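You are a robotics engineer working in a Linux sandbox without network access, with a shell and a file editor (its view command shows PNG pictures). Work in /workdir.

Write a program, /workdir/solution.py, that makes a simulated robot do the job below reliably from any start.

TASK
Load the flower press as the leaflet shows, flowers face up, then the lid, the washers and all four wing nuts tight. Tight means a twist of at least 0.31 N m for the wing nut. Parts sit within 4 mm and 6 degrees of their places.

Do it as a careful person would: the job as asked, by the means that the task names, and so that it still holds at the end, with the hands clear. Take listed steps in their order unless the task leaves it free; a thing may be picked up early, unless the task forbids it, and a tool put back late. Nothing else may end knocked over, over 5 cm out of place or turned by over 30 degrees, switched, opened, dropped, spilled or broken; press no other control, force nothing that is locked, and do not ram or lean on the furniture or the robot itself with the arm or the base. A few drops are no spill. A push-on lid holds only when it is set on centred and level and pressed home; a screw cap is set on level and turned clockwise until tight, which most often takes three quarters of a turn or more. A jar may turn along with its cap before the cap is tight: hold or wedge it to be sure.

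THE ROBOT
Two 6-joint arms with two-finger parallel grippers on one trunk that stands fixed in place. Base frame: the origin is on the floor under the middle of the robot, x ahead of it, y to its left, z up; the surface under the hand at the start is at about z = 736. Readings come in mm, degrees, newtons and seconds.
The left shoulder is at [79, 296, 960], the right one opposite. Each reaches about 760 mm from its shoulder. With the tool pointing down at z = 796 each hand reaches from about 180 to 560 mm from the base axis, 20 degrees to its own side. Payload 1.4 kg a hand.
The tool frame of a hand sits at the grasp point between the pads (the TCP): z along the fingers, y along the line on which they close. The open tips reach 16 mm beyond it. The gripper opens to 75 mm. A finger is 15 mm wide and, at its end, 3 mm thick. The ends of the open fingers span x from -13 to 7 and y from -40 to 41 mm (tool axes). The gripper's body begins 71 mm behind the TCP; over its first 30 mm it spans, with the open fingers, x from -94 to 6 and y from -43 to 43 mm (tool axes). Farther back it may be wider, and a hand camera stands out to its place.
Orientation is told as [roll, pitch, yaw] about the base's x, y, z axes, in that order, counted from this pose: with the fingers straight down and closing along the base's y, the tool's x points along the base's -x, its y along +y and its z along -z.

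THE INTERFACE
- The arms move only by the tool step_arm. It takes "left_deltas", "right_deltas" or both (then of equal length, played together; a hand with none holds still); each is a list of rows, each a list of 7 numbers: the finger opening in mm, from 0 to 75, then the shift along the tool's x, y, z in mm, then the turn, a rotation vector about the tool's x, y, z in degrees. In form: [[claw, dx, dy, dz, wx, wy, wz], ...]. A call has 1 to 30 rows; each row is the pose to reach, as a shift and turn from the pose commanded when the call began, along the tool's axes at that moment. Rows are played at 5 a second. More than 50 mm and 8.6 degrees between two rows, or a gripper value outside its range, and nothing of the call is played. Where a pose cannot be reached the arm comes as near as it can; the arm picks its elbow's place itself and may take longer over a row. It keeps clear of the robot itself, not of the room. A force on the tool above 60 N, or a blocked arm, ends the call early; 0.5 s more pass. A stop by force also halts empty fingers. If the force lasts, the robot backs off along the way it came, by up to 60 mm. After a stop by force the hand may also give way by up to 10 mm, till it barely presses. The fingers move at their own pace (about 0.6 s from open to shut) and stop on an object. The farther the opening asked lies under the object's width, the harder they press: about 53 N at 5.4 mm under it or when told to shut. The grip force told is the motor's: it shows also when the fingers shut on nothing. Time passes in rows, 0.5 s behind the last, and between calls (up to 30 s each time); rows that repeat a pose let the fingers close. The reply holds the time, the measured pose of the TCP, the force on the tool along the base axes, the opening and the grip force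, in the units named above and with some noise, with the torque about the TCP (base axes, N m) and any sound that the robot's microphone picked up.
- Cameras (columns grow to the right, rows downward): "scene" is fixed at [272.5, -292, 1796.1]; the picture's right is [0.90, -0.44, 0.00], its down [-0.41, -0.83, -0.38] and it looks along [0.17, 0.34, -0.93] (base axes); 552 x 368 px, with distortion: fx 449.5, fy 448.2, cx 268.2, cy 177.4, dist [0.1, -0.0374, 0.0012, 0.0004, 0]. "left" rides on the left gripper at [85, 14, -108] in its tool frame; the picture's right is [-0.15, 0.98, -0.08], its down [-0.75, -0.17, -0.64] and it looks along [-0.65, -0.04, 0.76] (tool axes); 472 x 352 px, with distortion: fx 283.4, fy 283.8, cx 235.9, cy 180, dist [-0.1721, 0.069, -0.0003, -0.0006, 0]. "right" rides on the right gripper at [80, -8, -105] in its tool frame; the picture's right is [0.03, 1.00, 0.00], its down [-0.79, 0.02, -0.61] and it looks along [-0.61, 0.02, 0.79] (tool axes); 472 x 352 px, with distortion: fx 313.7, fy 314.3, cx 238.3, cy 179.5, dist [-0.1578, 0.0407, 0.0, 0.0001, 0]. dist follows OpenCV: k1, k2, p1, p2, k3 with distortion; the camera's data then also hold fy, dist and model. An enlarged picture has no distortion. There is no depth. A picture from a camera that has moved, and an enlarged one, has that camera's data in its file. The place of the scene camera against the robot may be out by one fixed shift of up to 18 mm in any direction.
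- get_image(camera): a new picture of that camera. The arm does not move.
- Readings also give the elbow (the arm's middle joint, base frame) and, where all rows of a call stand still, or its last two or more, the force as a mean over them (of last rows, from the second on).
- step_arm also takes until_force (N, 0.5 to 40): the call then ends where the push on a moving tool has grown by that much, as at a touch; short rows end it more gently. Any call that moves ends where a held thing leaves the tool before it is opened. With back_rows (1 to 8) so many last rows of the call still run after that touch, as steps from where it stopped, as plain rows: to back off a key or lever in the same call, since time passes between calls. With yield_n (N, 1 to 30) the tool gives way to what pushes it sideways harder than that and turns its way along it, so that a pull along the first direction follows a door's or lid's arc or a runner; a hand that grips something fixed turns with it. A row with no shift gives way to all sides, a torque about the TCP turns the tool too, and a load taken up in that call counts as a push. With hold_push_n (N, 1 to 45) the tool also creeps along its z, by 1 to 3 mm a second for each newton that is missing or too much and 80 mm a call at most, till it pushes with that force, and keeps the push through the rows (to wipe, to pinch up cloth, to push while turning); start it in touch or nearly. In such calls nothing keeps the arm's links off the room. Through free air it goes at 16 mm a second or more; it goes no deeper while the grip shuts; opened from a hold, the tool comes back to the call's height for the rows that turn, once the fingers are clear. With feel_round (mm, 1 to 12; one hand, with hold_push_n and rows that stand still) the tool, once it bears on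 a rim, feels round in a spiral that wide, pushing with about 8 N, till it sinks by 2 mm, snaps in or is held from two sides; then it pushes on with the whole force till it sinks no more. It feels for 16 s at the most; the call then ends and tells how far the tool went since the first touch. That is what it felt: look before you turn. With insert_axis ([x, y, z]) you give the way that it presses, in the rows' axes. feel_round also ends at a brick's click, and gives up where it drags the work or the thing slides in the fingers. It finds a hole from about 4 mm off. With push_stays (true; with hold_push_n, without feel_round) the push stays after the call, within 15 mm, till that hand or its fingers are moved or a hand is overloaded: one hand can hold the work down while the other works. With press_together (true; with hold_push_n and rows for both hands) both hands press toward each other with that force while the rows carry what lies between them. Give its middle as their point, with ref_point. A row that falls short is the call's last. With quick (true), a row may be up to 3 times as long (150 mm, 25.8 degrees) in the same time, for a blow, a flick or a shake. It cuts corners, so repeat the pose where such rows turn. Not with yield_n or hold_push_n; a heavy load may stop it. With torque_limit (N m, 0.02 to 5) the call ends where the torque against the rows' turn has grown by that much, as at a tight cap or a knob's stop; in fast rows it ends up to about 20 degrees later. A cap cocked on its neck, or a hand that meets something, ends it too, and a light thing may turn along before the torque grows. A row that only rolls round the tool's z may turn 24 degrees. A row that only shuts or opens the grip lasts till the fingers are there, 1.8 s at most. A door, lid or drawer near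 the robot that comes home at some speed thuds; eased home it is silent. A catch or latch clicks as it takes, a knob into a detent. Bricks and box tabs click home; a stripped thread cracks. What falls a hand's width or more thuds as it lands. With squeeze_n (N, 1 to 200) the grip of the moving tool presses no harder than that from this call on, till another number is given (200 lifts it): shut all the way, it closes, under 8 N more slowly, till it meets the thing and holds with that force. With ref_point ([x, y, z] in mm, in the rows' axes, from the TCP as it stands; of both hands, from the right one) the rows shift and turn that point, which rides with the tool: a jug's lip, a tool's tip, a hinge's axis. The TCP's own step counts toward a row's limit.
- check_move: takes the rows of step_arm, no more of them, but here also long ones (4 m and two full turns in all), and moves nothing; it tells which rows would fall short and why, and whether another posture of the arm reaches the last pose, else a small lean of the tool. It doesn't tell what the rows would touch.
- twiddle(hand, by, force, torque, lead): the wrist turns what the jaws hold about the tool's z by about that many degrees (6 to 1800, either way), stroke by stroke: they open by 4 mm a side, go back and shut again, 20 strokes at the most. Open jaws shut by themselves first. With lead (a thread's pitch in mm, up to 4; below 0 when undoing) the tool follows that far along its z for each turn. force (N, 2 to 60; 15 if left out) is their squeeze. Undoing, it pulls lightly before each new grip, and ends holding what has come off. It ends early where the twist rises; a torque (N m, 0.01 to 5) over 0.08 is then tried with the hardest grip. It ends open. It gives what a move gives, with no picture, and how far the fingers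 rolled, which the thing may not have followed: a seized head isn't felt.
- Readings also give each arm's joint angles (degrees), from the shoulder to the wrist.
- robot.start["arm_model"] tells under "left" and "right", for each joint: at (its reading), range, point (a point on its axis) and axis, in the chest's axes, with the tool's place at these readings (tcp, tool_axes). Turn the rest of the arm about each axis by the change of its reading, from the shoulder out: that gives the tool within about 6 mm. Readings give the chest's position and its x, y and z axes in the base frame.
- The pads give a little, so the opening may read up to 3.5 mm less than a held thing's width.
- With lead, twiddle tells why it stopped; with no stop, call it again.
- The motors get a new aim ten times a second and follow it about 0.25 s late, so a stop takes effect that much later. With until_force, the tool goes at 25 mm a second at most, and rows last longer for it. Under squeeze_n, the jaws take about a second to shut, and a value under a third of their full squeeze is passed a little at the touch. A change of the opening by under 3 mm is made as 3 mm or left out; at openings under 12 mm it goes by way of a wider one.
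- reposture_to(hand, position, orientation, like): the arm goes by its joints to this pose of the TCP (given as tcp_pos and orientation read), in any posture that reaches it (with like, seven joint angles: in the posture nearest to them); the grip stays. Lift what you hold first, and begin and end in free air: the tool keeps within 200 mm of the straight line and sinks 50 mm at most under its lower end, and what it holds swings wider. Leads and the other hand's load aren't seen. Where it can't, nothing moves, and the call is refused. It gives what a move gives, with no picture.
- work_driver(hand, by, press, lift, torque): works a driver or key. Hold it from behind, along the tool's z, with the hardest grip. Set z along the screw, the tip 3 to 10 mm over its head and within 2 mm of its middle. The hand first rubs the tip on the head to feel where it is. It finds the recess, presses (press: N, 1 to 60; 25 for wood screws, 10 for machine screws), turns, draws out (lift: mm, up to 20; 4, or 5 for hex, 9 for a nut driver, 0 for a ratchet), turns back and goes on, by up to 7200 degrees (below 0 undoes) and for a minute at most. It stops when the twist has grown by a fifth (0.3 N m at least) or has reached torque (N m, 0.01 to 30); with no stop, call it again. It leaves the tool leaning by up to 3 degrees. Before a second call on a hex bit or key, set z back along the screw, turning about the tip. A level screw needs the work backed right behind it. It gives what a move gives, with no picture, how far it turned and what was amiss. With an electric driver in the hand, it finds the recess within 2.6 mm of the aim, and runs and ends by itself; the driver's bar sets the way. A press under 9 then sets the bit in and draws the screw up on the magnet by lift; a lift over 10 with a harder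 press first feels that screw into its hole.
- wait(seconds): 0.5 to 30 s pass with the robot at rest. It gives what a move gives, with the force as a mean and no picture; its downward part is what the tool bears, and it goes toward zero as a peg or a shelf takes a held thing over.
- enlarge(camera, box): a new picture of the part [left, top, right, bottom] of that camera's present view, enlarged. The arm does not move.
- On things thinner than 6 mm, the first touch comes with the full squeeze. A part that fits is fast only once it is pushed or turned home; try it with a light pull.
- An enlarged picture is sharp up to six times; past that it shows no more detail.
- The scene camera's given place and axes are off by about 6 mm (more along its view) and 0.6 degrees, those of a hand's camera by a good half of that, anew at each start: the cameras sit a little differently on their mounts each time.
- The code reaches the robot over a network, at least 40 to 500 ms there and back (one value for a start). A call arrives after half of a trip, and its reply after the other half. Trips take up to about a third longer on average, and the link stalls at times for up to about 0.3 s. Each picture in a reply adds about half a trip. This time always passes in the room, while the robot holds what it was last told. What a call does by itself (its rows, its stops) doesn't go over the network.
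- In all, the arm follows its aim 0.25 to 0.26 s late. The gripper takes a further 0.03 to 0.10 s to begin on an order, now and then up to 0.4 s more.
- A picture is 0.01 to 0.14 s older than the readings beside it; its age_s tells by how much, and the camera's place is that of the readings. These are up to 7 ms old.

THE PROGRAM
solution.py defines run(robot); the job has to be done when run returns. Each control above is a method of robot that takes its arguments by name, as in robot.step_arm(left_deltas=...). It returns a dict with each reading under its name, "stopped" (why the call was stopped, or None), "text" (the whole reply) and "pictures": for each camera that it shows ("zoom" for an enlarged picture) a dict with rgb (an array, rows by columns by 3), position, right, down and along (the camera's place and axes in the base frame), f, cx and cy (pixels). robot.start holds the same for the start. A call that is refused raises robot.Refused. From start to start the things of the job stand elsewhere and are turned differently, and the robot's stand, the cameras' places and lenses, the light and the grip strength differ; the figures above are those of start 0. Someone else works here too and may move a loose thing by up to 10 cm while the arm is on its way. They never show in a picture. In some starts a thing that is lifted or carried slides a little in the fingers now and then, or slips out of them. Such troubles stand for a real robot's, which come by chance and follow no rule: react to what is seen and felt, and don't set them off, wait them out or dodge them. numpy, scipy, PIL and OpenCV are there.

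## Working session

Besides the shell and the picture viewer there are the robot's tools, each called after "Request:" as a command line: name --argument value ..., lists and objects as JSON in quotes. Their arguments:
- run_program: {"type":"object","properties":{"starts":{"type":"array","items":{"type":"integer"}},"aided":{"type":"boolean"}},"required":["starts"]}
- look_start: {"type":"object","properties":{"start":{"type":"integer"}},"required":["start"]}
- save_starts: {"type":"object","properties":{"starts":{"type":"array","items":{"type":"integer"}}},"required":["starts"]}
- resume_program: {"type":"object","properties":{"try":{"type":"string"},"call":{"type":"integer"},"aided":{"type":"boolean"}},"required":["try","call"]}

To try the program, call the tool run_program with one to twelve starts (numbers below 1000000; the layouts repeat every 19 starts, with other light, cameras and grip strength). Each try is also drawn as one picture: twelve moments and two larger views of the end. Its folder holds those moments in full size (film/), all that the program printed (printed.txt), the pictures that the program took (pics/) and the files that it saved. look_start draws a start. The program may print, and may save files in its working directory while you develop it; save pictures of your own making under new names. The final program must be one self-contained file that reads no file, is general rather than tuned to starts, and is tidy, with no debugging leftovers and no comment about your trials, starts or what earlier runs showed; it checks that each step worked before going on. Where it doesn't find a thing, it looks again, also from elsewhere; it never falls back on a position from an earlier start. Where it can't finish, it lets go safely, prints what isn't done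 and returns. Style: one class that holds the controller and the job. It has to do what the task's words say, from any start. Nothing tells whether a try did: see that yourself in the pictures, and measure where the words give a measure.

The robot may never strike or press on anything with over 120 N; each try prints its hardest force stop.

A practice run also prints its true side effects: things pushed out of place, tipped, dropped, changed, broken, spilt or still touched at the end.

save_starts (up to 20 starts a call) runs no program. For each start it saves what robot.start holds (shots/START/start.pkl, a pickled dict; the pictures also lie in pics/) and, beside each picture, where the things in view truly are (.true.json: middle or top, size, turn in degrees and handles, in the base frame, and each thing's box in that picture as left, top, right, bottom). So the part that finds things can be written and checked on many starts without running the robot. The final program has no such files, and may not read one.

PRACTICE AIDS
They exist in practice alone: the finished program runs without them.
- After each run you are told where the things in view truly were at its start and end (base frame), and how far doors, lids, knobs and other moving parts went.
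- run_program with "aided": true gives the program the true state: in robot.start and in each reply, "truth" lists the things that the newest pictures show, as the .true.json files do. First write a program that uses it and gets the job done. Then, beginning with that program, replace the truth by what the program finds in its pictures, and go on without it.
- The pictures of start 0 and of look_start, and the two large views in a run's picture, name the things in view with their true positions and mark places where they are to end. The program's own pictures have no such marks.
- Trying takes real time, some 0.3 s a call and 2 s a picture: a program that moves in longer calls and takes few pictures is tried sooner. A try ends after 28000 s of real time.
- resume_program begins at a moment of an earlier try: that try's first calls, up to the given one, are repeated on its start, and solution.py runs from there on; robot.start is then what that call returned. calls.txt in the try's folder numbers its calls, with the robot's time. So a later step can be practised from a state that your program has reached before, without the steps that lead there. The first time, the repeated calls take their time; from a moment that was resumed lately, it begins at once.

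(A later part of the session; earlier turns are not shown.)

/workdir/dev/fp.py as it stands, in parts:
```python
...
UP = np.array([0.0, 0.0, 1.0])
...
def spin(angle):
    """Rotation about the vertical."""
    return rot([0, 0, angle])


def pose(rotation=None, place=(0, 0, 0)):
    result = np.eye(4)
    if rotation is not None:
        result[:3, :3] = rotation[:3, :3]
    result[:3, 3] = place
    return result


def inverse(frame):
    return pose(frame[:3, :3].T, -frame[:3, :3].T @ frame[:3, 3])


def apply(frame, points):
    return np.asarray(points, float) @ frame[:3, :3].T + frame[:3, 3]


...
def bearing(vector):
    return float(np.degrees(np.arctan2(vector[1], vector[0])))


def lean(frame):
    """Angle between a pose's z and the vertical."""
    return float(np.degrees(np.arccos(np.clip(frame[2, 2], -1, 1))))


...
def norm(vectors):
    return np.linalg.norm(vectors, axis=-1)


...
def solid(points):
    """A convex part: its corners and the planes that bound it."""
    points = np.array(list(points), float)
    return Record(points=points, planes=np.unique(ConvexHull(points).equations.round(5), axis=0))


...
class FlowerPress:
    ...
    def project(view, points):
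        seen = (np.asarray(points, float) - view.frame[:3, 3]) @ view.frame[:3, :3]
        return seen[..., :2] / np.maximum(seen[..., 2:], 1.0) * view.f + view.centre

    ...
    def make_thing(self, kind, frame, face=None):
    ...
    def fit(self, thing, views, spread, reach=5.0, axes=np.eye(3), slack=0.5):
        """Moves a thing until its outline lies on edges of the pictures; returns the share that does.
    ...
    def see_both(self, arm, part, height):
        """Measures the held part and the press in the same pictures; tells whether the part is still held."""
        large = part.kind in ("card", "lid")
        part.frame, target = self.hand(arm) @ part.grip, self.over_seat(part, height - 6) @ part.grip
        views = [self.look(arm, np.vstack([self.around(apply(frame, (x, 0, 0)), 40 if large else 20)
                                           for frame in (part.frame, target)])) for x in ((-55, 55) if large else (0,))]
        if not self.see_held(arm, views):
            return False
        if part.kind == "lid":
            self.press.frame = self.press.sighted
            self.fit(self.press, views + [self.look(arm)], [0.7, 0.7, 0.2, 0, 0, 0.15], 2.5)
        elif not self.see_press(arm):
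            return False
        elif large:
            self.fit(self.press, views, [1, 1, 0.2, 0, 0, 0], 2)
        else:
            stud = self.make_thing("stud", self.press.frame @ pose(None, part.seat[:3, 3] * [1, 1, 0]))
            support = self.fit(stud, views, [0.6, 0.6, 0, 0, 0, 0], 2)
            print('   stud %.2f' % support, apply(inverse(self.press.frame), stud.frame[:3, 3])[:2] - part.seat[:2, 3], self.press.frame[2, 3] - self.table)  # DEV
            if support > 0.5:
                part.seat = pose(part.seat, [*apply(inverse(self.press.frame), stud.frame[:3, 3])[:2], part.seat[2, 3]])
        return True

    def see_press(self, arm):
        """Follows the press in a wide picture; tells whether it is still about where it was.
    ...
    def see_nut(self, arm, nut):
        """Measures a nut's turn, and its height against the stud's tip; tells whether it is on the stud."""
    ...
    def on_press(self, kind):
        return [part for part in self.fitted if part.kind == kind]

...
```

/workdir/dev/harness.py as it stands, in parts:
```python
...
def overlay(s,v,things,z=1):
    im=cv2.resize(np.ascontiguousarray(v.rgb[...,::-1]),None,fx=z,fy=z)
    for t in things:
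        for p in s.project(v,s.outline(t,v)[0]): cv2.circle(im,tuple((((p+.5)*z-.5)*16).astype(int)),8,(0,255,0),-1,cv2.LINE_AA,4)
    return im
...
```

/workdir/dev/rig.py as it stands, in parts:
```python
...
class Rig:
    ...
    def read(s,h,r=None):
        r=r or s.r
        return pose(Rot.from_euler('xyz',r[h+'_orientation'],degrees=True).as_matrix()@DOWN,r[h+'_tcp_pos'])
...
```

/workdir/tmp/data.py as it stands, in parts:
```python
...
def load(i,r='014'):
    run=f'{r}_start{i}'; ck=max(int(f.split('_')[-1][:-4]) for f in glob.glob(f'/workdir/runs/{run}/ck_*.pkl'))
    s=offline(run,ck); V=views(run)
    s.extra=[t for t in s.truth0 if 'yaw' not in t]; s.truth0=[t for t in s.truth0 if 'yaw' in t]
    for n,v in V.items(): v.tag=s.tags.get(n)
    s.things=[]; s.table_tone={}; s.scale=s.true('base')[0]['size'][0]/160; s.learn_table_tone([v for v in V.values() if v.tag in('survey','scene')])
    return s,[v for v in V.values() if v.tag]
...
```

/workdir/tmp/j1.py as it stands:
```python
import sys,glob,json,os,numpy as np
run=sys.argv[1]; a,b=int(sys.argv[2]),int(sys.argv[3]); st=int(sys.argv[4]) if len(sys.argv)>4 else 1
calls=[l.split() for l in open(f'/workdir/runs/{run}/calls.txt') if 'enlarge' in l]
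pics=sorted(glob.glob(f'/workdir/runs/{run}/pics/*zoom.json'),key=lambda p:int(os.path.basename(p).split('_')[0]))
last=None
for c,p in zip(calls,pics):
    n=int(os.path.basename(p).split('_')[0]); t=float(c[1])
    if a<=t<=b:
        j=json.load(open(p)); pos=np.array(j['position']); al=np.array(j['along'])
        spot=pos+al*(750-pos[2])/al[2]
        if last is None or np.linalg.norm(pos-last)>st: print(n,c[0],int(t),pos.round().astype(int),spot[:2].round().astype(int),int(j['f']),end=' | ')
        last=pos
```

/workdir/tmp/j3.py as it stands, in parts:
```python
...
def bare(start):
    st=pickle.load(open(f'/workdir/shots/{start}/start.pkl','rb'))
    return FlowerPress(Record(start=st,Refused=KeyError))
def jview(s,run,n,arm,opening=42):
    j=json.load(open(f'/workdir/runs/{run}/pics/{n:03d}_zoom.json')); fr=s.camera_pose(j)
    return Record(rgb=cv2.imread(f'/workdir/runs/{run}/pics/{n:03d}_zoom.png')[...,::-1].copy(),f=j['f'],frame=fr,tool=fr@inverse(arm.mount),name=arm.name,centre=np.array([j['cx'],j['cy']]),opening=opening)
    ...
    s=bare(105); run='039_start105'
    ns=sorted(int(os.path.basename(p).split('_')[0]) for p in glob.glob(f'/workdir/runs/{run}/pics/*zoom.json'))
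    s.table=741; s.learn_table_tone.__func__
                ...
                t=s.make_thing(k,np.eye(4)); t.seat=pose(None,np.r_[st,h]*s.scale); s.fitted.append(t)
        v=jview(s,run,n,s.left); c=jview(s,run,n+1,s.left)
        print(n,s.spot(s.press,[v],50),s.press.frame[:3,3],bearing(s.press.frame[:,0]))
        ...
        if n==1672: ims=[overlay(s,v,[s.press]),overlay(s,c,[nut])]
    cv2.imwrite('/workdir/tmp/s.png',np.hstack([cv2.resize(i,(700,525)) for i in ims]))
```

```bash
cd /workdir && head -c 700 shots/105/pics/000_scene.true.json; echo; python3 tmp/j1.py 039_start105 2170 2470 -1 | sed 's/\[[^]]*\] \[[^]]*\]//g'; sed -i 's/jview(s,run,n+1,s.left)/jview(s,run,ns[ns.index(n)+1],s.left)/' tmp/j3.py;  python3 tmp/j3.py 0.97
```

```text
{"time_s": 0.0, "things": [{"name": "flower press base", "centre": [528.0, 14.0, 778.0], "size": [157.0, 94.0, 73.0], "yaw": 104.0, "tilt": 0, "foot_top_z": [741.0, 814.0], "box": [253, 158, 289, 211]}, {"name": "spacer card", "centre": [615.0, 334.0, 757.0], "size": [118.0, 49.0, 4.0], "yaw": -89.0, "tilt": 0, "foot_top_z": [755.0, 759.0], "box": [176, 255, 216, 308]}, {"name": "daisy blotter", "centre": [675.0, 176.0, 757.0], "size": [118.0, 49.0, 4.0], "yaw": 75.0, "tilt": 0, "foot_top_z": [755.0, 759.0], "box": [177, 200, 221, 241]}, {"name": "spacer card", "centre": [446.0, 204.0, 757.0], "size": [118.0, 49.0, 4.0], "yaw": -107.0, "tilt": 0, "foot_top_z": [755.0, 759.0], "box": [261, 22
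1498 1430 2174  255 | 1499 1431 2174  1510 | 1509 1440 2192  255 | 1510 1441 2193  1535 | 1517 1448 2204  255 | 1518 1449 2204  1566 | 1521 1452 2214  471 | 1523 1454 2217  483 | 1527 1458 2229  255 | 1528 1459 2229  1557 | 1534 1465 2239  255 | 1535 1466 2239  1516 | 1542 1473 2250  255 | 1543 1474 2250  1498 | 1546 1477 2260  471 | 1548 1479 2264  483 | 1552 1483 2274  255 | 1553 1484 2275  1555 | 1556 1487 2285  472 | 1558 1489 2288  483 | 1563 1493 2299  255 | 1564 1494 2299  1504 | 1567 1497 2309  474 | 1569 1499 2312  484 | 1573 1503 2324  255 | 1574 1504 2324  1533 | 1577 1507 2334  476 | 1579 1509 2337  483 | 1583 1513 2348  255 | 1584 1514 2349  1553 | 1590 1520 2358  255 | 1591 1521 2359  1520 | 1597 1527 2369  255 | 1598 1528 2369  1542 | 1605 1535 2380  255 | 1606 1536 2380  1516 | 1614 1544 2393  255 | 1615 1545 2393  1540 | 1623 1553 2405  255 | 1624 1554 2406  1516 | 1632 1562 2418  255 | 1633 1563 2419  1540 | 1637 1566 2429  471 | 1639 1568 2432  481 | 1643 1572 2443  255 | 1644 1573 2443  1529 | 1652 1581 2455  255 | 1653 1582 2456  1559 | 1656 1585 2465  471 | 1658 1587 2469  485 | {'left': array([ 0.06, -0.3 ,  5.17], dtype=float32)}
1452 0.664703266348845 [361.11 -34.17 741.48] 63.214155324297565
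  press 0.8306174145735875 [359.15 -35.62 745.16]
   nut 0.80 [ 54.38 -29.4   58.96] -31.7 press [359.15 -35.62 745.16] 61.8 0
  nut True -1.2912115 [ 52.75 -28.52  57.19]
1546 0.5940124775934469 [352.42  -2.27 740.99] 55.51468819783647
  press 0.8655338964738811 [351.17   0.13 747.74]
   no nut 0.38
  nut False -1.2912115 [ 50.54 -28.18  60.14]
1552 0.6648438568812151 [363.58 -33.14 740.89] 63.08167288213145
  press 0.8553761654953654 [360.89 -34.62 745.37]
   nut 0.82 [ 54.09 -29.13  61.3 ] -17.8 press [360.89 -34.62 745.37] 62.1 0
  nut True -1.0653707 [ 52.46 -28.26  59.46]
1643 0.6464684008752516 [364.69 -32.4  741.15] 63.936221795271045
  press 0.8406229332282112 [362.61 -33.89 745.13]
   nut 0.82 [ 54.1  -28.59  62.04] -16.4 press [362.61 -33.89 745.13] 62.9 0
  nut True -1.1695871 [ 52.48 -27.73  60.18]
1672 0.6558245314083775 [365.98 -32.31 741.33] 63.38172252268078
  press 0.8322905365132772 [363.58 -33.83 745.65]
   nut 0.90 [ 54.27 -28.49  61.16] -32.1 press [363.58 -33.83 745.65] 62.3 0
  nut True -1.2197254 [ 52.64 -27.64  59.32]
1682 0.6525684136121265 [365.8  -32.29 741.27] 63.31872436607441
  press 0.8981746706550371 [364.23 -34.28 745.42]
   nut 0.84 [ 54.21 -29.68  59.64] -16.6 press [364.23 -34.28 745.42] 61.6 0
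  nut True -1.1557227 [ 52.59 -28.79  57.85]
```

```bash
cd /workdir && cat > tmp/j4.py <<'E'
import sys; sys.path.insert(0,'/workdir/tmp')
from j3 import *
s=bare(105); run='039_start105'; s.n=0
ns=sorted(int(os.path.basename(p).split('_')[0]) for p in glob.glob(f'/workdir/runs/{run}/pics/*zoom.json'))
s.table_tone={'left':np.float32([.06,-.3,5.17])}; s.scale=float(sys.argv[1]); s.table=742
s.press=s.make_thing('base',pose(spin(62),[360,-35,742])); s.things=[s.press]
lid=s.make_thing('lid',np.eye(4)); seat=pose(None,[0,0,47.25])
s.press.parts=[solid(apply(seat,p.points)) for p in lid.parts]+s.press.parts
for st in s.STUDS:
    for k,h in(('washer',56),('nut',63)):
        t=s.make_thing(k,np.eye(4)); t.seat=pose(None,np.r_[st,h]*s.scale); s.fitted.append(t)
nut=max(s.on_press('nut'),key=lambda t:(s.press.frame@t.seat)[0,3]); ims=[]
for n in (1498,1509,1517,1527,1534,1542,1552,1563,1573,1583,1590,1623,1632,1643,1652,1662,1672,1682,1693,1703):
    v=jview(s,run,n,s.left); c=jview(s,run,ns[ns.index(n)+1],s.left)
    s.fit(s.press,[v],[3,3,4,1,1,2],6)
    print(n,'FAILED' if n in(1517,1542,1552,1563,1573,1632) or n>1650 else 'ok    ','press %.2f'%s.fit(s.press,[v],[3,3,1,0,0,2],6),end='')
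    nut.seat=pose(spin(-25),np.r_[s.STUDS[2],63]*s.scale)
    s.close_up=lambda *a:c
    s.see_nut(s.left,nut)
    if n in(1552,1672): ims+=[overlay(s,v,[s.press],2),overlay(s,c,[nut])]
ims=[cv2.resize(i,(640,480),interpolation=cv2.INTER_AREA) for i in ims]
cv2.imwrite('/workdir/tmp/s.png',np.vstack([np.hstack(ims[:2]),np.hstack(ims[2:])]))
E
python3 tmp/j4.py 0.984
```

```text
1498 ok     press 0.84   nut 0.80 [ 54.39 -29.4   59.18] -28.8 press [359.93 -36.19 742.75] 61.8 0
1509 ok     press 0.91   nut 0.93 [ 54.24 -29.37  59.55] -35.4 press [361.08 -37.3  742.46] 61.1 0
1517 FAILED press 0.89   nut 0.94 [ 53.97 -30.43  59.44] -37.1 press [361.38 -36.38 742.69] 60.9 0
1527 ok     press 0.92   nut 0.94 [ 53.95 -30.62  59.18] -37.5 press [361.41 -36.57 742.47] 60.9 0
1534 ok     press 0.89   nut 0.94 [ 53.94 -30.6   59.23] -37.3 press [362.18 -35.95 742.55] 61.3 0
1542 FAILED press 0.91   nut 0.93 [ 53.83 -30.6   59.35] -37.5 press [361.68 -34.89 742.81] 61.4 0
1552 FAILED press 0.92   nut 0.93 [ 53.98 -30.65  59.3 ] -35.9 press [362.21 -35.84 742.41] 61.3 0
1563 FAILED press 0.93   nut 0.87 [ 54.13 -30.73  59.13] -30.0 press [361.9  -36.07 742.47] 61.2 0
1573 FAILED press 0.92   nut 0.92 [ 54.   -30.69  59.24] -36.2 press [361.67 -36.12 742.47] 61.3 0
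1583 ok     press 0.93   nut 0.93 [ 53.96 -30.74  59.18] -36.2 press [361.63 -36.27 742.45] 61.3 0
1590 ok     press 0.91   nut 0.87 [ 53.8  -30.82  59.88] -27.0 press [361.63 -35.   742.77] 61.6 0
1623 ok     press 0.91   nut 0.92 [ 53.81 -30.83  59.37] -36.5 press [362.26 -35.02 742.72] 61.8 0
1632 FAILED press 0.89   nut 0.93 [ 53.85 -30.    59.58] -35.1 press [362.57 -34.74 742.84] 62.1 0
1643 ok     press 0.90   nut 0.94 [ 54.08 -30.19  59.71] -35.1 press [363.83 -35.16 742.43] 62.0 0
1652 FAILED press 0.90   nut 0.94 [ 54.19 -29.81  59.46] -34.9 press [363.65 -34.81 742.6 ] 61.3 0
1662 FAILED press 0.90   nut 0.94 [ 54.29 -29.91  59.34] -35.1 press [364.96 -34.84 742.44] 61.4 0
1672 FAILED press 0.90   nut 0.93 [ 54.22 -29.89  59.3 ] -35.1 press [365.02 -35.12 742.75] 61.4 0
1682 FAILED press 0.90   nut 0.94 [ 54.21 -29.93  59.27] -35.3 press [364.86 -34.96 742.6 ] 61.4 0
1693 FAILED press 0.91   nut 0.93 [ 54.27 -29.95  59.3 ] -33.9 press [364.58 -34.84 742.65] 61.5 0
1703 FAILED press 0.90   nut 0.92 [ 54.26 -29.98  59.35] -35.4 press [364.92 -34.53 742.76] 61.5 0
```

View /workdir/tmp/s.png

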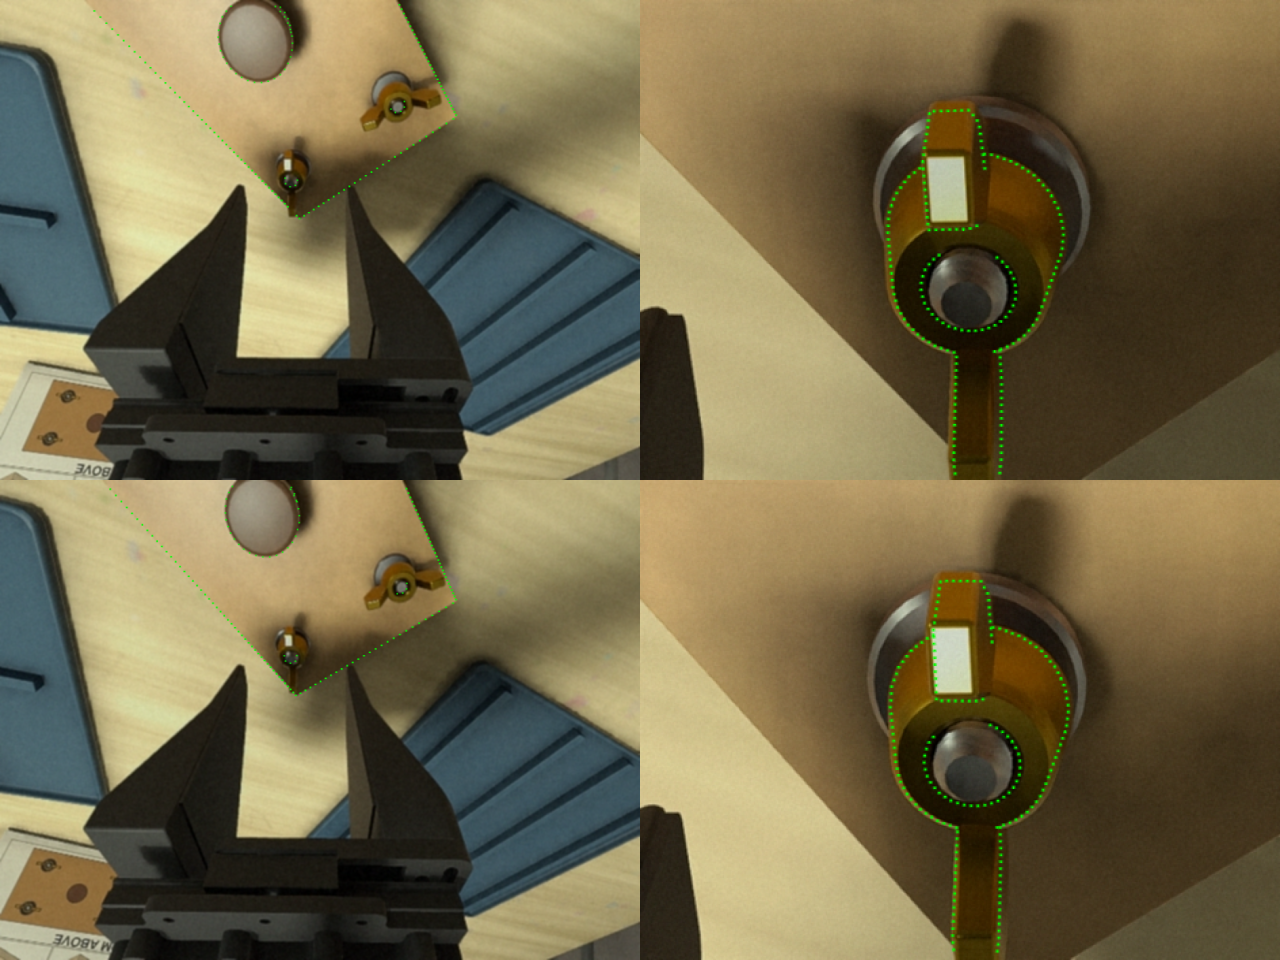

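```bash
cd /workdir && cat > tmp/j5.py <<'E'
exec(open('/workdir/tmp/j4.py').read().split("for n in (1498")[0])
log=[]
of=s.fit
def fit(t,*a,**k):
    b=t.frame; 
    if t.kind=='stud': log.append(overlay(s,a[0][0],[t],2))
    r=of(t,*a,**k)
    if t.kind=='stud': log.append(overlay(s,a[0][0],[t],2)); print(' stud %.2f'%r,(t.frame-b)[:3,3],end='')
    return r
s.fit=fit
for n in (1452,1463,1498,1552,1672):
    if n not in ns: n=min(m for m in ns if m>n)
    v=jview(s,run,n,s.left); c=jview(s,run,ns[ns.index(n)+1],s.left)
    s.fit(s.press,[v],[3,3,4,1,1,2],6); print(n,'%.2f'%s.fit(s.press,[v],[3,3,1,0,0,2],6),lean(s.press.frame),end='')
    nut.seat=pose(spin(-25),np.r_[s.STUDS[2],63]*s.scale)
    s.close_up=lambda *a:c
    s.see_nut(s.left,nut)
    p=(s.project(c,nut.frame[:3,3]+9*UP)*2).astype(int)
    ims.append(np.vstack([cv2.resize(cv2.getRectSubPix(i,(330,330),tuple(map(float,p))),(270,270)) for i in log[-2:]]))
cv2.imwrite('/workdir/tmp/s.png',np.hstack(ims))
E
python3 tmp/j5.py 0.984
```

```text
1452 0.83 2.258302097141884 stud 0.78 [0.27 1.3  0.  ]   nut 0.83 [ 54.54 -28.82  62.45] -39.5 press [359.6  -36.   742.22] 61.8 0
1464 0.90 4.730557690172161 stud 0.83 [0.56 0.57 0.  ]   nut 0.94 [ 54.68 -29.93  60.47] -35.7 press [359.96 -36.14 742.32] 61.1 0
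1498 0.91 5.153483148150821 stud 0.97 [-0.27  1.22  0.  ]   nut 0.93 [ 54.39 -29.66  59.55] -35.8 press [360.92 -37.15 742.78] 60.9 0
1552 0.92 4.980849014274794 stud 0.97 [0.56 0.46 0.  ]   nut 0.93 [ 54.02 -30.65  59.3 ] -35.9 press [362.19 -35.9  742.48] 61.3 0
1672 0.91 5.114451564699137 stud 0.97 [-0.02  0.97  0.  ]   nut 0.93 [ 54.16 -29.82  59.45] -35.1 press [364.93 -35.13 742.8 ] 61.4 0
```

View /workdir/tmp/s.png

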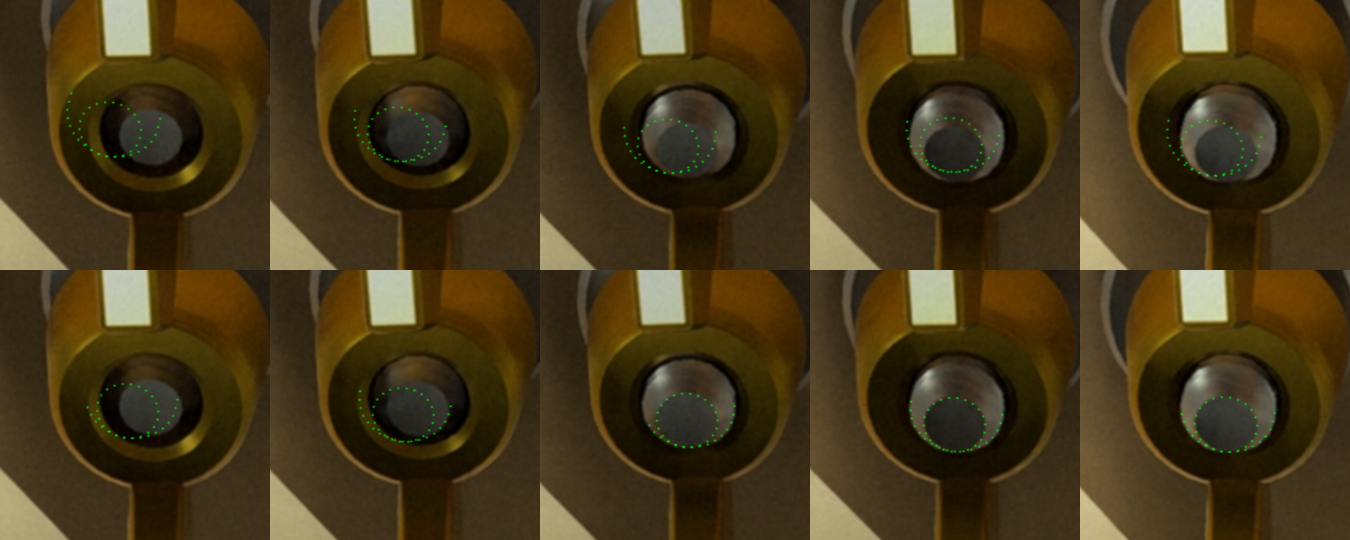

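```bash
cd /workdir && python3 - <<'E'
L=[l.split() for l in open('runs/039_start105/calls.txt')]
def show(a,b):
    out=''
    for k in range(a,b):
        dt=float(L[k][1])-float(L[k-1][1])
        out+=(' P' + ('\n%s:'%L[k][0] if L[k+1][3]!='enlarge' else '')) if L[k][3]=='enlarge' else ' %s%.1f'%('R' if L[k][3][0]=='r' else '',dt)
    print(out)
show(1370,1590); print('other nut'); show(1641,1700)
E
cat > tmp/j6.py <<'E'
exec(open('/workdir/tmp/j4.py').read().split("for n in (1498")[0])
for n in (1452,1464,1475,1486,1498,1509,1517,1527,1534,1542,1552,1563,1573,1583,1590,1597,1605,1614,1623,1632,1643,1652,1662,1672,1682,1693,1703):
    if n not in ns: n=min(m for m in ns if m>n)
    v=jview(s,run,n,s.left)
    if v.f>400: n=ns[ns.index(n)-1]; v=jview(s,run,n,s.left)
    c=jview(s,run,ns[ns.index(n)+1],s.left)
    for k in range(3): s.fit(s.press,[v],[3,3,4,2,2,2],6)
    keep=s.press.frame; lev=pose(spin(bearing(keep[:,0])),keep[:3,3]); T=lev@inverse(keep)
    for w in (v,c): w.frame=T@w.frame; w.tool=T@w.tool
    s.press.frame=lev
    print(n,'FAILED' if n in(1517,1542,1552,1563,1573,1632) or n>1650 else 'ok    ','hand',apply(inverse(lev),apply(v.tool,[0,0,18.5]))/s.scale,'%.1f'%lean(v.tool),end='')
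    nut.seat=pose(spin(-25),np.r_[s.STUDS[2],63]*s.scale)
    s.close_up=lambda *a:c
    s.see_nut(s.left,nut); s.press.frame=keep
E
python3 tmp/j6.py 0.984 | cut -c1-100
```

```text
 4.6 R0.9 P P
1374: 2.7 1.4 1.3 1.8 1.3 3.4 1.4 1.3 4.0 P P
1385: 2.7 1.4 1.3 1.4 1.5 1.4 4.3 1.4 1.1 4.0 P P
1397: 2.5 1.4 1.3 1.8 1.3 4.5 1.3 1.2 4.0 P P
1408: 2.6 1.3 1.4 1.3 1.8 1.3 4.4 1.3 1.2 4.0 P P
1420: 2.7 1.4 1.3 1.8 1.3 4.4 1.3 1.2 4.0 P P
1431: 2.6 1.3 1.8 1.3 4.4 1.3 1.4 4.0 P P
1441: 2.8 1.3 1.4 1.9 1.4 2.2 P P
1449: 4.7 5.0 P
1452: 3.0 P
1454: 5.4 4.5 R1.0 P P
1459: 2.6 1.4 1.9 1.4 2.2 P P
1466: 2.5 1.3 1.4 1.9 1.2 2.2 P P
1474: 4.9 5.0 P
1477: 2.9 P
1479: 5.3 4.4 R1.0 P P
1484: 4.7 5.0 P
1487: 3.0 P
1489: 5.2 4.5 R0.9 P P
1494: 4.6 5.2 P
1497: 3.0 P
1499: 5.5 4.4 R1.0 P P
1504: 4.7 5.0 P
1507: 2.9 P
1509: 5.5 4.4 R1.0 P P
1514: 2.6 1.3 2.0 1.3 2.2 P P
1521: 2.5 1.3 2.0 1.8 2.4 P P
1528: 2.5 1.4 1.3 1.8 1.3 2.2 P P
1536: 2.5 1.4 1.3 1.4 2.0 1.3 2.2 P P
1545: 2.9 1.3 1.4 1.3 1.6 1.1 2.4 P P
1554: 2.5 1.4 1.3 1.4 1.9 1.4 2.2 P P
1563: 4.7 5.0 P
1566: 2.9 P
1568: 5.2 4.4 R1.0 P P
1573: 2.5 1.4 1.4 1.3 1.8 1.3 2.2 P P
1582: 4.6 5.0 P
1585: 3.0 P
1587: 5.6 4.3 R1.0
other nut
 P
1642: 2.8 1.3 1.4 1.3 1.8 1.4 3.3 1.4 1.3 4.0 P P
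1654: 2.5 1.3 1.4 1.9 1.4 4.3 1.4 1.4 4.0 P P
1665: 2.7 1.6 1.3 4.4 1.3 1.2 4.0 P P
1674: 2.5 1.4 1.3 1.4 1.9 1.4 4.4 1.4 1.3 4.0 P P
1686: 2.5 1.6 1.3 4.4 1.3 1.2 4.0 P P
1695: 2.6 1.3 1.4 1.5 1.4
1452 ok     hand [ 56.36 -28.93  89.17] 178.9   nut 0.94 [ 53.56 -29.05  63.46] -36.4 press [360.54 
1464 ok     hand [ 55.72 -28.16  90.5 ] 178.9   nut 0.94 [ 53.57 -28.9   63.18] -35.5 press [360.06 
1475 ok     hand [ 55.2  -27.55  90.17] 179.0   nut 0.93 [ 53.14 -28.86  63.93] -35.6 press [360.15 
1487 ok     hand [ 54.95 -27.13  87.8 ] 178.6   nut 0.93 [ 53.1  -28.29  63.49] -35.3 press [361.04 
1498 ok     hand [ 57.3  -27.78  88.94] 178.6   nut 0.93 [ 53.08 -28.28  63.05] -35.6 press [360.93 
1509 ok     hand [ 55.28 -28.86  89.59] 178.8   nut 0.94 [ 53.09 -28.25  62.55] -35.3 press [361.11 
1517 FAILED hand [ 54.08 -26.81  87.01] 178.7   nut 0.94 [ 52.78 -29.28  62.46] -37.0 press [361.38 
1527 ok     hand [ 54.59 -28.08  91.77] 179.3   nut 0.94 [ 52.69 -29.28  62.57] -37.4 press [361.4  
1534 ok     hand [ 53.57 -28.36  89.19] 178.6   nut 0.94 [ 52.69 -29.35  62.5 ] -37.3 press [362.22 
1542 FAILED hand [ 54.35 -27.83  86.74] 179.0   nut 0.93 [ 52.69 -29.38  62.41] -37.5 press [361.65 
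1552 FAILED hand [ 56.   -26.18  90.88] 178.9   nut 0.93 [ 52.83 -29.3   62.56] -36.0 press [362.17 
1563 FAILED hand [ 57.84 -26.92  90.7 ] 178.9   nut 0.87 [ 52.81 -29.25  62.66] -31.3 press [361.9  
1573 FAILED hand [ 54.1  -26.84  91.19] 179.3   nut 0.92 [ 52.79 -29.32  62.54] -36.1 press [361.68 
1583 ok     hand [ 55.83 -24.74  91.4 ] 179.2   nut 0.93 [ 52.77 -29.32  62.51] -36.3 press [361.61 
1590 ok     hand [ 54.47 -25.51  85.34] 178.5   nut 0.86 [ 52.68 -29.58  62.59] -25.6 press [361.7  
1597 ok     hand [ 53.47 -26.39  85.98] 178.6   nut 0.94 [ 52.7  -29.59  62.51] -36.5 press [361.86 
1605 ok     hand [ 54.95 -26.38  87.91] 178.4   nut 0.94 [ 52.64 -29.66  62.51] -36.5 press [363.37 
1614 ok     hand [ 54.72 -26.5   87.89] 178.3   nut 0.94 [ 52.59 -29.55  62.57] -36.5 press [361.24 
1623 ok     hand [ 54.66 -26.48  87.49] 178.4   nut 0.94 [ 52.68 -29.64  62.5 ] -36.5 press [362.31 
1632 FAILED hand [ 53.44 -26.57  88.6 ] 178.8   nut 0.93 [ 52.78 -28.87  62.47] -35.1 press [362.55 
1643 ok     hand [ 56.32 -30.44  90.44] 179.1   nut 0.95 [ 52.96 -29.1   62.6 ] -35.0 press [363.83 
1652 FAILED hand [ 55.81 -25.38  88.65] 178.5   nut 0.94 [ 53.03 -28.66  62.47] -34.7 press [363.62 
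1662 FAILED hand [ 56.44 -26.62  88.86] 178.9   nut 0.94 [ 53.08 -28.67  62.49] -35.0 press [364.95 
1672 FAILED hand [ 57.08 -26.41  92.01] 179.0   nut 0.93 [ 52.97 -28.62  62.58] -35.0 press [364.99 
1682 FAILED hand [ 56.62 -25.18  90.6 ] 179.0   nut 0.94 [ 52.96 -28.61  62.55] -35.1 press [364.81 
1693 FAILED hand [ 56.84 -23.09  89.02] 179.0   nut 0.93 [ 53.05 -28.58  62.55] -33.9 press [364.53 
1703 FAILED hand [ 56.27 -24.63  91.09] 179.0   nut 0.93 [ 53.05 -28.67  62.59] -35.3 press [364.9  
```

```bash
cd /workdir && ls -d runs/034_* | tr '\n' ' '; grep -h "^   nut \|hub\|no nut\|no tip" runs/034_start*/printed.txt | sed -n 20,44p | cut -c1-150; grep -c "no nut\|no tip" runs/034_start*/printed.txt | tr '\n' ' '; sed -n 1,36p src/85_screw.py; grep -h "hub" runs/034_start*/printed.txt | wc -l
```

```text
runs/034_start38 runs/034_start39 runs/034_start40 runs/034_start41 runs/034_start43 runs/034_start44 runs/034_start46 runs/034_start47 runs/034_start48 runs/034_start50 runs/034_start51 runs/034_start55 runs/034_start38/printed.txt:0 runs/034_start39/printed.txt:0 runs/034_start40/printed.txt:0 runs/034_start41/printed.txt:0 runs/034_start43/printed.txt:0 runs/034_start44/printed.txt:0 runs/034_start46/printed.txt:0 runs/034_start47/printed.txt:0 runs/034_start48/printed.txt:0 runs/034_start50/printed.txt:0 runs/034_start51/printed.txt:0 runs/034_start55/printed.txt:0     # ------------------------------------------------------------------ turning the nuts

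    STARTED, SNUG = 65.0, 60.3  # height of a nut when set on its stud, and just short of its washer
    WEIGHT = 13.0  # N with which the turning hand holds the press down
    TIGHT = 0.88  # N m to be read at the end: the reading includes the friction of the wrist and of the washer

    def see_nut(self, arm, nut):
        """Measures a nut's turn, and its height against the stud's tip; tells whether it is on the stud."""
        nut.frame = self.press.frame @ nut.seat
        view, found = self.close_up(arm, nut, 6), []
        for yaw in sorted(range(-90, 90, 15), key=abs):
            nut.frame = self.press.frame @ nut.seat @ pose(spin(yaw))
            found.append((self.fit(nut, [view], [1, 1, 0, 0, 0, 6], 3), nut.frame))
            if found[-1][0] > 0.82:
                break
        support, nut.frame = max(found, key=lambda pair: pair[0])
        if support < 0.68 or not self.looks_right(nut, view):
            print('   no nut %.2f' % support)  # DEV
            return False
        seen, stud = nut.frame, self.make_thing("stud", self.press.frame @ pose(None, nut.seat[:3, 3] * [1, 1, 0]))
        nut.seat = pose(inverse(self.press.frame) @ seen, np.minimum(nut.seat[:3, 3], self.STARTED * self.scale))
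        nut.frame = self.press.frame @ nut.seat
        if self.fit(stud, [view], [0.7, 0.7, 0, 0, 0, 0], 1.5) < 0.5:
            print('   no tip')  # DEV
            return False
        ray = seen[:3, 3] + 9 * UP - view.frame[:3, 3]
        nut.frame = shifted(seen, ray * ((stud.frame - seen)[:2, 3] @ ray[:2]) / (ray[:2] @ ray[:2]))
        seat = inverse(self.press.frame) @ nut.frame
        print('   nut %.2f' % support, seat[:3, 3] / self.scale, '%.1f' % bearing(seat[:, 0]), 'press', self.press.frame[:3, 3], '%.1f' % bearing(self.press.frame[:, 0]), self.n)  # DEV
        if norm(self.STUDS * self.scale - seat[:2, 3]).min() > 3:
            return False
        nut.seat = seat
        return True

    def astride(self, nut, yaw, height=0):
        """The tool's pose with a finger on either side of a nut's hub."""
0
```

```bash
cd /workdir && ls runs/034_start39 | head -30 | tr '\n' ' '; cat runs/034_start39/solution.py; grep -h "^   nut \|hub\|no nut\|no tip" runs/034_start*/log.txt | sed -n 20,36p | cut -c1-150; grep -c "no nut\|no tip" runs/034_start*/log.txt | tr '\n' ' ';  grep -h "hub" runs/034_start*/log.txt | wc -l
```

```text
196_-495_1697.cal calls.txt ck_1022.pkl ck_1057.pkl ck_1101.pkl ck_1162.pkl ck_1304.pkl ck_1445.pkl ck_1576.pkl ck_1712.pkl ck_176.pkl ck_1793.pkl ck_1864.pkl ck_1934.pkl ck_1977.pkl ck_1985.pkl ck_245.pkl ck_296.pkl ck_347.pkl ck_435.pkl ck_489.pkl ck_568.pkl ck_636.pkl ck_690.pkl ck_718.pkl ck_762.pkl ck_845.pkl ck_910.pkl ck_92.pkl ck_948.pkl import sys; sys.path.insert(0,'/workdir/dev')
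from harness import *
import fcntl
PLANS=[(),(),(),(),
 [('card',2,1,10,12,20),('washer',1,1,-10,-8,0)],
 [('card',0,1,0,3,0),('lid',0,1,3,3,0)],
 [('card',1,1,0,65,0),('nut',0,1,-12,-6,0)],
 [('card',0,0.12,0,0,0),('lid',0,1,-10,45,0)],
 [('card',3,0.55,0,0,0),('nut',1,1,5,0,0)],
 [('card',4,1,25,-8,-12),('lid',0,0.5,0,0,0)],
 [('lid',0,1,40,0,5),('washer',0,1,6,3,0)],
 [('card',5,1,0,25,5),('washer',2,0.4,0,0,0)]]
def run(robot):
    sys.stdout=open('log.txt','w',buffering=1); Dev.budget=10500; Dev.between=1600; d=Dev(robot)
    b=d.true('base')[0]; k={(548,102):0,(533,25):4,(501,84):1,(529,97):5,(521,21):2,(519,40):6,(528,-8):7,(555,89):8,(517,21):9,(528,166):10,(508,92):11,(512,123):3}
    yaws={0:51,4:73,1:74,5:5,2:22,6:130,7:179,8:10,9:104,10:153,11:8,3:84}
    i=min(k.items(),key=lambda e:norm(np.subtract(e[0],b['centre'][:2]))+abs(wrap(yaws[e[1]]-b['yaw'],180)))[1]
    d.faults=PLANS[i]; print('PLAN',i,d.faults); d.job()
  hub 12.6 23 1312
   nut 0.93 [ 52.98 -29.03  61.05] 148.7 press [343.17  -6.28 737.1 ] 54.9 1319
  hub 13.0 24 1324
   nut 0.92 [ 52.92 -29.12  60.6 ] 148.3 press [343.37  -5.99 737.16] 55.0 1331
  hub 12.8 23 1334
   nut 0.91 [ 52.92 -29.07  60.13] 148.1 press [343.18  -6.12 736.93] 54.9 1341
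   nut 0.95 [52.68 29.26 64.8 ] -105.7 press [343.59  -6.09 737.2 ] 55.1 1345
  hub 12.6 -51 1347
   nut 0.92 [52.61 29.11 64.47] 147.3 press [342.97  -6.29 736.93] 54.9 1354
  hub 12.6 22 1356
   nut 0.93 [52.71 29.   63.87] 148.0 press [342.43  -6.42 736.95] 54.7 1363
  hub 12.8 23 1365
   nut 0.92 [52.55 29.04 63.62] 148.6 press [342.75  -6.04 736.84] 54.6 1372
  hub 12.9 23 1375
   nut 0.92 [52.67 29.05 63.08] 148.3 press [342.    -6.   736.96] 54.5 1382
  hub 12.8 23 1384
   nut 0.93 [52.64 29.06 62.45] 149.1 press [342.15  -6.02 737.  ] 54.5 1391
runs/034_start38/log.txt:0 runs/034_start39/log.txt:0 runs/034_start40/log.txt:0 runs/034_start41/log.txt:0 runs/034_start43/log.txt:1 runs/034_start44/log.txt:0 runs/034_start46/log.txt:1 runs/034_start47/log.txt:3 runs/034_start48/log.txt:1 runs/034_start50/log.txt:0 runs/034_start51/log.txt:0 runs/034_start55/log.txt:0 464
```

```bash
cd /workdir && python3 - <<'E'
import glob,re,numpy as np
for f in sorted(glob.glob('runs/03[0-4]_start*/log.txt')):
    t=open(f).read()
    h=np.array([float(x) for x in re.findall(r'  hub (\S+)',t)])
    S=np.array([np.array(x.split(),float) for x in re.findall(r'   nut \S+ \[([^\]]*)\]',t)])
    if len(h)>5:
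        d=np.linalg.norm(np.abs(S[:,:2])-[52.1,29.05],axis=1)
        print(f[5:16],len(h),'hub',np.percentile(h,[0,10,50,100]).round(1),'| off',np.percentile(d,[50,90,100]).round(1),'mean',np.abs(S[:,:2]).mean(0).round(1))
E
```

```text
030_start1/ 14 hub [11.9 12.1 12.1 12.3] | off [0.5 0.6 0.6] mean [52.5 29.3]
030_start11 12 hub [12.  12.  12.2 12.3] | off [0.5 0.6 0.6] mean [52.3 29.4]
030_start15 14 hub [12.2 12.2 12.4 12.6] | off [0.4 0.4 0.5] mean [52.1 29.4]
030_start3/ 13 hub [11.8 11.8 12.2 12.3] | off [0.6 0.7 0.8] mean [52.4 28.5]
030_start5/ 14 hub [11.6 12.  12.  12.4] | off [0.4 0.5 0.7] mean [52.2 28.9]
030_start6/ 12 hub [12.2 12.2 12.5 12.5] | off [0.4 0.5 0.5] mean [52.3 28.8]
030_start9/ 16 hub [12.1 12.2 12.4 12.6] | off [0.5 0.6 0.9] mean [52.4 28.8]
033_start23 52 hub [12.9 12.9 12.9 13.7] | off [0.6 0.9 1.4] mean [52.3 29. ]
033_start26 51 hub [12.5 12.8 12.8 13.4] | off [0.8 1.  1.2] mean [52.2 29.2]
033_start30 51 hub [11.7 12.  12.2 12.4] | off [0.5 0.8 1.2] mean [52.2 29.1]
033_start31 56 hub [12.9 12.9 12.9 13.3] | off [0.6 1.1 1.7] mean [52.2 29.3]
033_start33 55 hub [12.2 12.3 12.5 12.8] | off [0.9 1.3 1.6] mean [52.1 28.9]
033_start34 59 hub [11.7 11.8 12.2 12.6] | off [0.5 0.9 1.2] mean [52.2 29.1]
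033_start35 62 hub [11.7 12.1 12.1 12.5] | off [0.4 0.7 1. ] mean [52.  29.1]
033_start36 56 hub [11.2 11.2 11.4 11.8] | off [0.5 0.8 1.3] mean [52.1 29.2]
033_start37 57 hub [11.6 11.6 11.9 12.5] | off [0.7 1.  1.3] mean [51.9 29.2]
034_start38 50 hub [12.4 12.6 12.8 13.2] | off [0.8 1.  1.2] mean [52.2 29.1]
034_start39 61 hub [10.9 11.8 12.  12.5] | off [0.6 0.9 1.1] mean [52.  29.1]
034_start40 58 hub [12.9 13.3 13.3 13.6] | off [0.6 1.  1.3] mean [52.2 28.9]
034_start43 56 hub [11.8 11.8 12.  12.5] | off [0.8 1.1 1.4] mean [52.1 28.9]
034_start46 64 hub [12.  12.  12.  12.4] | off [0.8 1.1 1.2] mean [52.1 29.1]
034_start47 65 hub [11.2 11.6 11.8 12.3] | off [0.6 0.9 1.1] mean [52.1 29.1]
034_start48 53 hub [12.  12.2 12.4 12.8] | off [0.5 1.1 1.4] mean [52.1 29.1]
034_start50 57 hub [12.6 13.  13.1 13.6] | off [0.5 0.8 1.2] mean [52.2 29.1]
```

```bash
cd /workdir && cat > tmp/j7.py <<'E'
exec(open('/workdir/tmp/j4.py').read().split("for n in (1498")[0])
import io,contextlib
f='/workdir/tmp/seq105.pkl'
if not os.path.exists(f):
    seq=[]
    for n in (1452,1464,1475,1487,1498,1509,1517,1527,1534,1542,1552,1563,1573,1583,1590,1597,1605,1614,1623,1632,1643,1652,1662,1672,1682,1693,1703):
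        v=jview(s,run,n,s.left); c=jview(s,run,ns[ns.index(n)+1],s.left)
        for k in range(3): s.fit(s.press,[v],[3,3,4,2,2,2],6)
        keep=s.press.frame; lev=pose(spin(bearing(keep[:,0])),keep[:3,3]); T=lev@inverse(keep)
        for w in (v,c): w.frame=T@w.frame; w.tool=T@w.tool
        seq.append((n,v,c,lev))
    pickle.dump(seq,open(f,'wb'))
seq=pickle.load(open(f,'rb'))
for dz,start in((0,(0,0)),(3,(0,0)),(-3,(0,0)),(0,(-1,1)),(0,(1,-1))):
    nut.seat=pose(spin(-25),np.r_[s.STUDS[2]+start,64.5]*s.scale); out=[]; s.press.frame=seq[0][3].copy(); s.table=742.5+dz
    for n,v,c,lev in seq:
        s.close_up=lambda *a:c; s.look=lambda *a:v; b=io.StringIO()
        with contextlib.redirect_stdout(b): s.see_press(s.left); ok=s.see_nut(s.left,nut)
        out.append('%.1f/%.1f'%(nut.seat[2,3]/s.scale,norm(nut.seat[:2,3]/s.scale-s.STUDS[2])) if ok else 'F(%s)'%b.getvalue().strip().split('\n')[-1].strip()[:32])
    print(dz,start,' '.join(out))
E
python3 tmp/j7.py 0.984
```

```text
0 (0, 0) 63.5/1.5 62.9/1.6 64.0/1.1 63.6/1.3 63.1/1.3 62.6/1.3 62.4/0.7 62.5/0.6 62.4/0.7 62.3/0.7 62.5/0.7 62.6/0.7 62.5/0.7 62.4/0.7 62.4/0.8 62.4/0.8 62.5/0.8 62.5/0.7 62.3/0.8 62.4/0.7 62.6/0.9 62.4/1.0 62.4/1.1 62.5/1.0 62.5/1.0 62.6/1.0 62.5/1.0
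3 (0, 0) 63.7/1.1 63.1/1.3 64.0/0.9 63.7/1.3 63.2/1.3 62.7/1.3 62.5/0.4 62.7/0.3 62.6/0.3 62.5/0.3 62.6/0.3 62.7/0.3 62.6/0.3 62.5/0.3 62.6/0.3 62.5/0.4 62.6/0.4 62.6/0.4 62.5/0.4 62.6/0.6 62.7/0.6 62.6/0.9 62.6/1.0 62.6/0.9 62.7/1.0 62.7/0.9 62.6/0.9
-3 (0, 0) 65.0/1.3 64.6/1.4 64.0/1.5 63.5/1.5 62.9/1.5 62.4/1.4 62.2/1.4 62.4/1.1 62.3/1.3 62.2/1.5 62.3/1.2 62.4/1.2 62.4/1.3 62.3/1.3 62.3/1.5 62.3/1.7 62.2/1.6 62.2/1.5 62.2/1.5 62.2/1.3 62.5/1.3 62.3/1.3 62.3/1.3 62.3/1.3 62.4/1.3 62.4/1.3 62.4/1.4
0 (-1, 1) 68.0/1.9 68.0/2.0 67.6/1.6 65.7/1.6 63.4/1.3 62.6/1.3 62.4/0.7 62.5/0.6 62.4/0.7 62.3/0.7 62.5/0.7 62.6/0.7 62.5/0.7 62.4/0.7 62.4/0.8 62.4/0.8 62.5/0.8 62.5/0.7 62.3/0.8 62.4/0.7 62.6/0.9 62.4/1.0 62.4/1.1 62.5/1.0 62.5/1.0 62.6/1.0 62.5/1.0
0 (1, -1) 63.4/1.6 62.9/1.6 64.0/1.1 63.6/1.3 63.1/1.3 62.6/1.3 62.4/0.7 62.5/0.6 62.4/0.7 62.3/0.7 62.5/0.7 62.6/0.7 62.5/0.7 62.4/0.7 62.4/0.8 62.4/0.8 62.5/0.8 62.5/0.7 62.3/0.8 62.4/0.7 62.6/0.9 62.4/1.0 62.4/1.1 62.5/1.0 62.5/1.0 62.6/1.0 62.5/1.0
```

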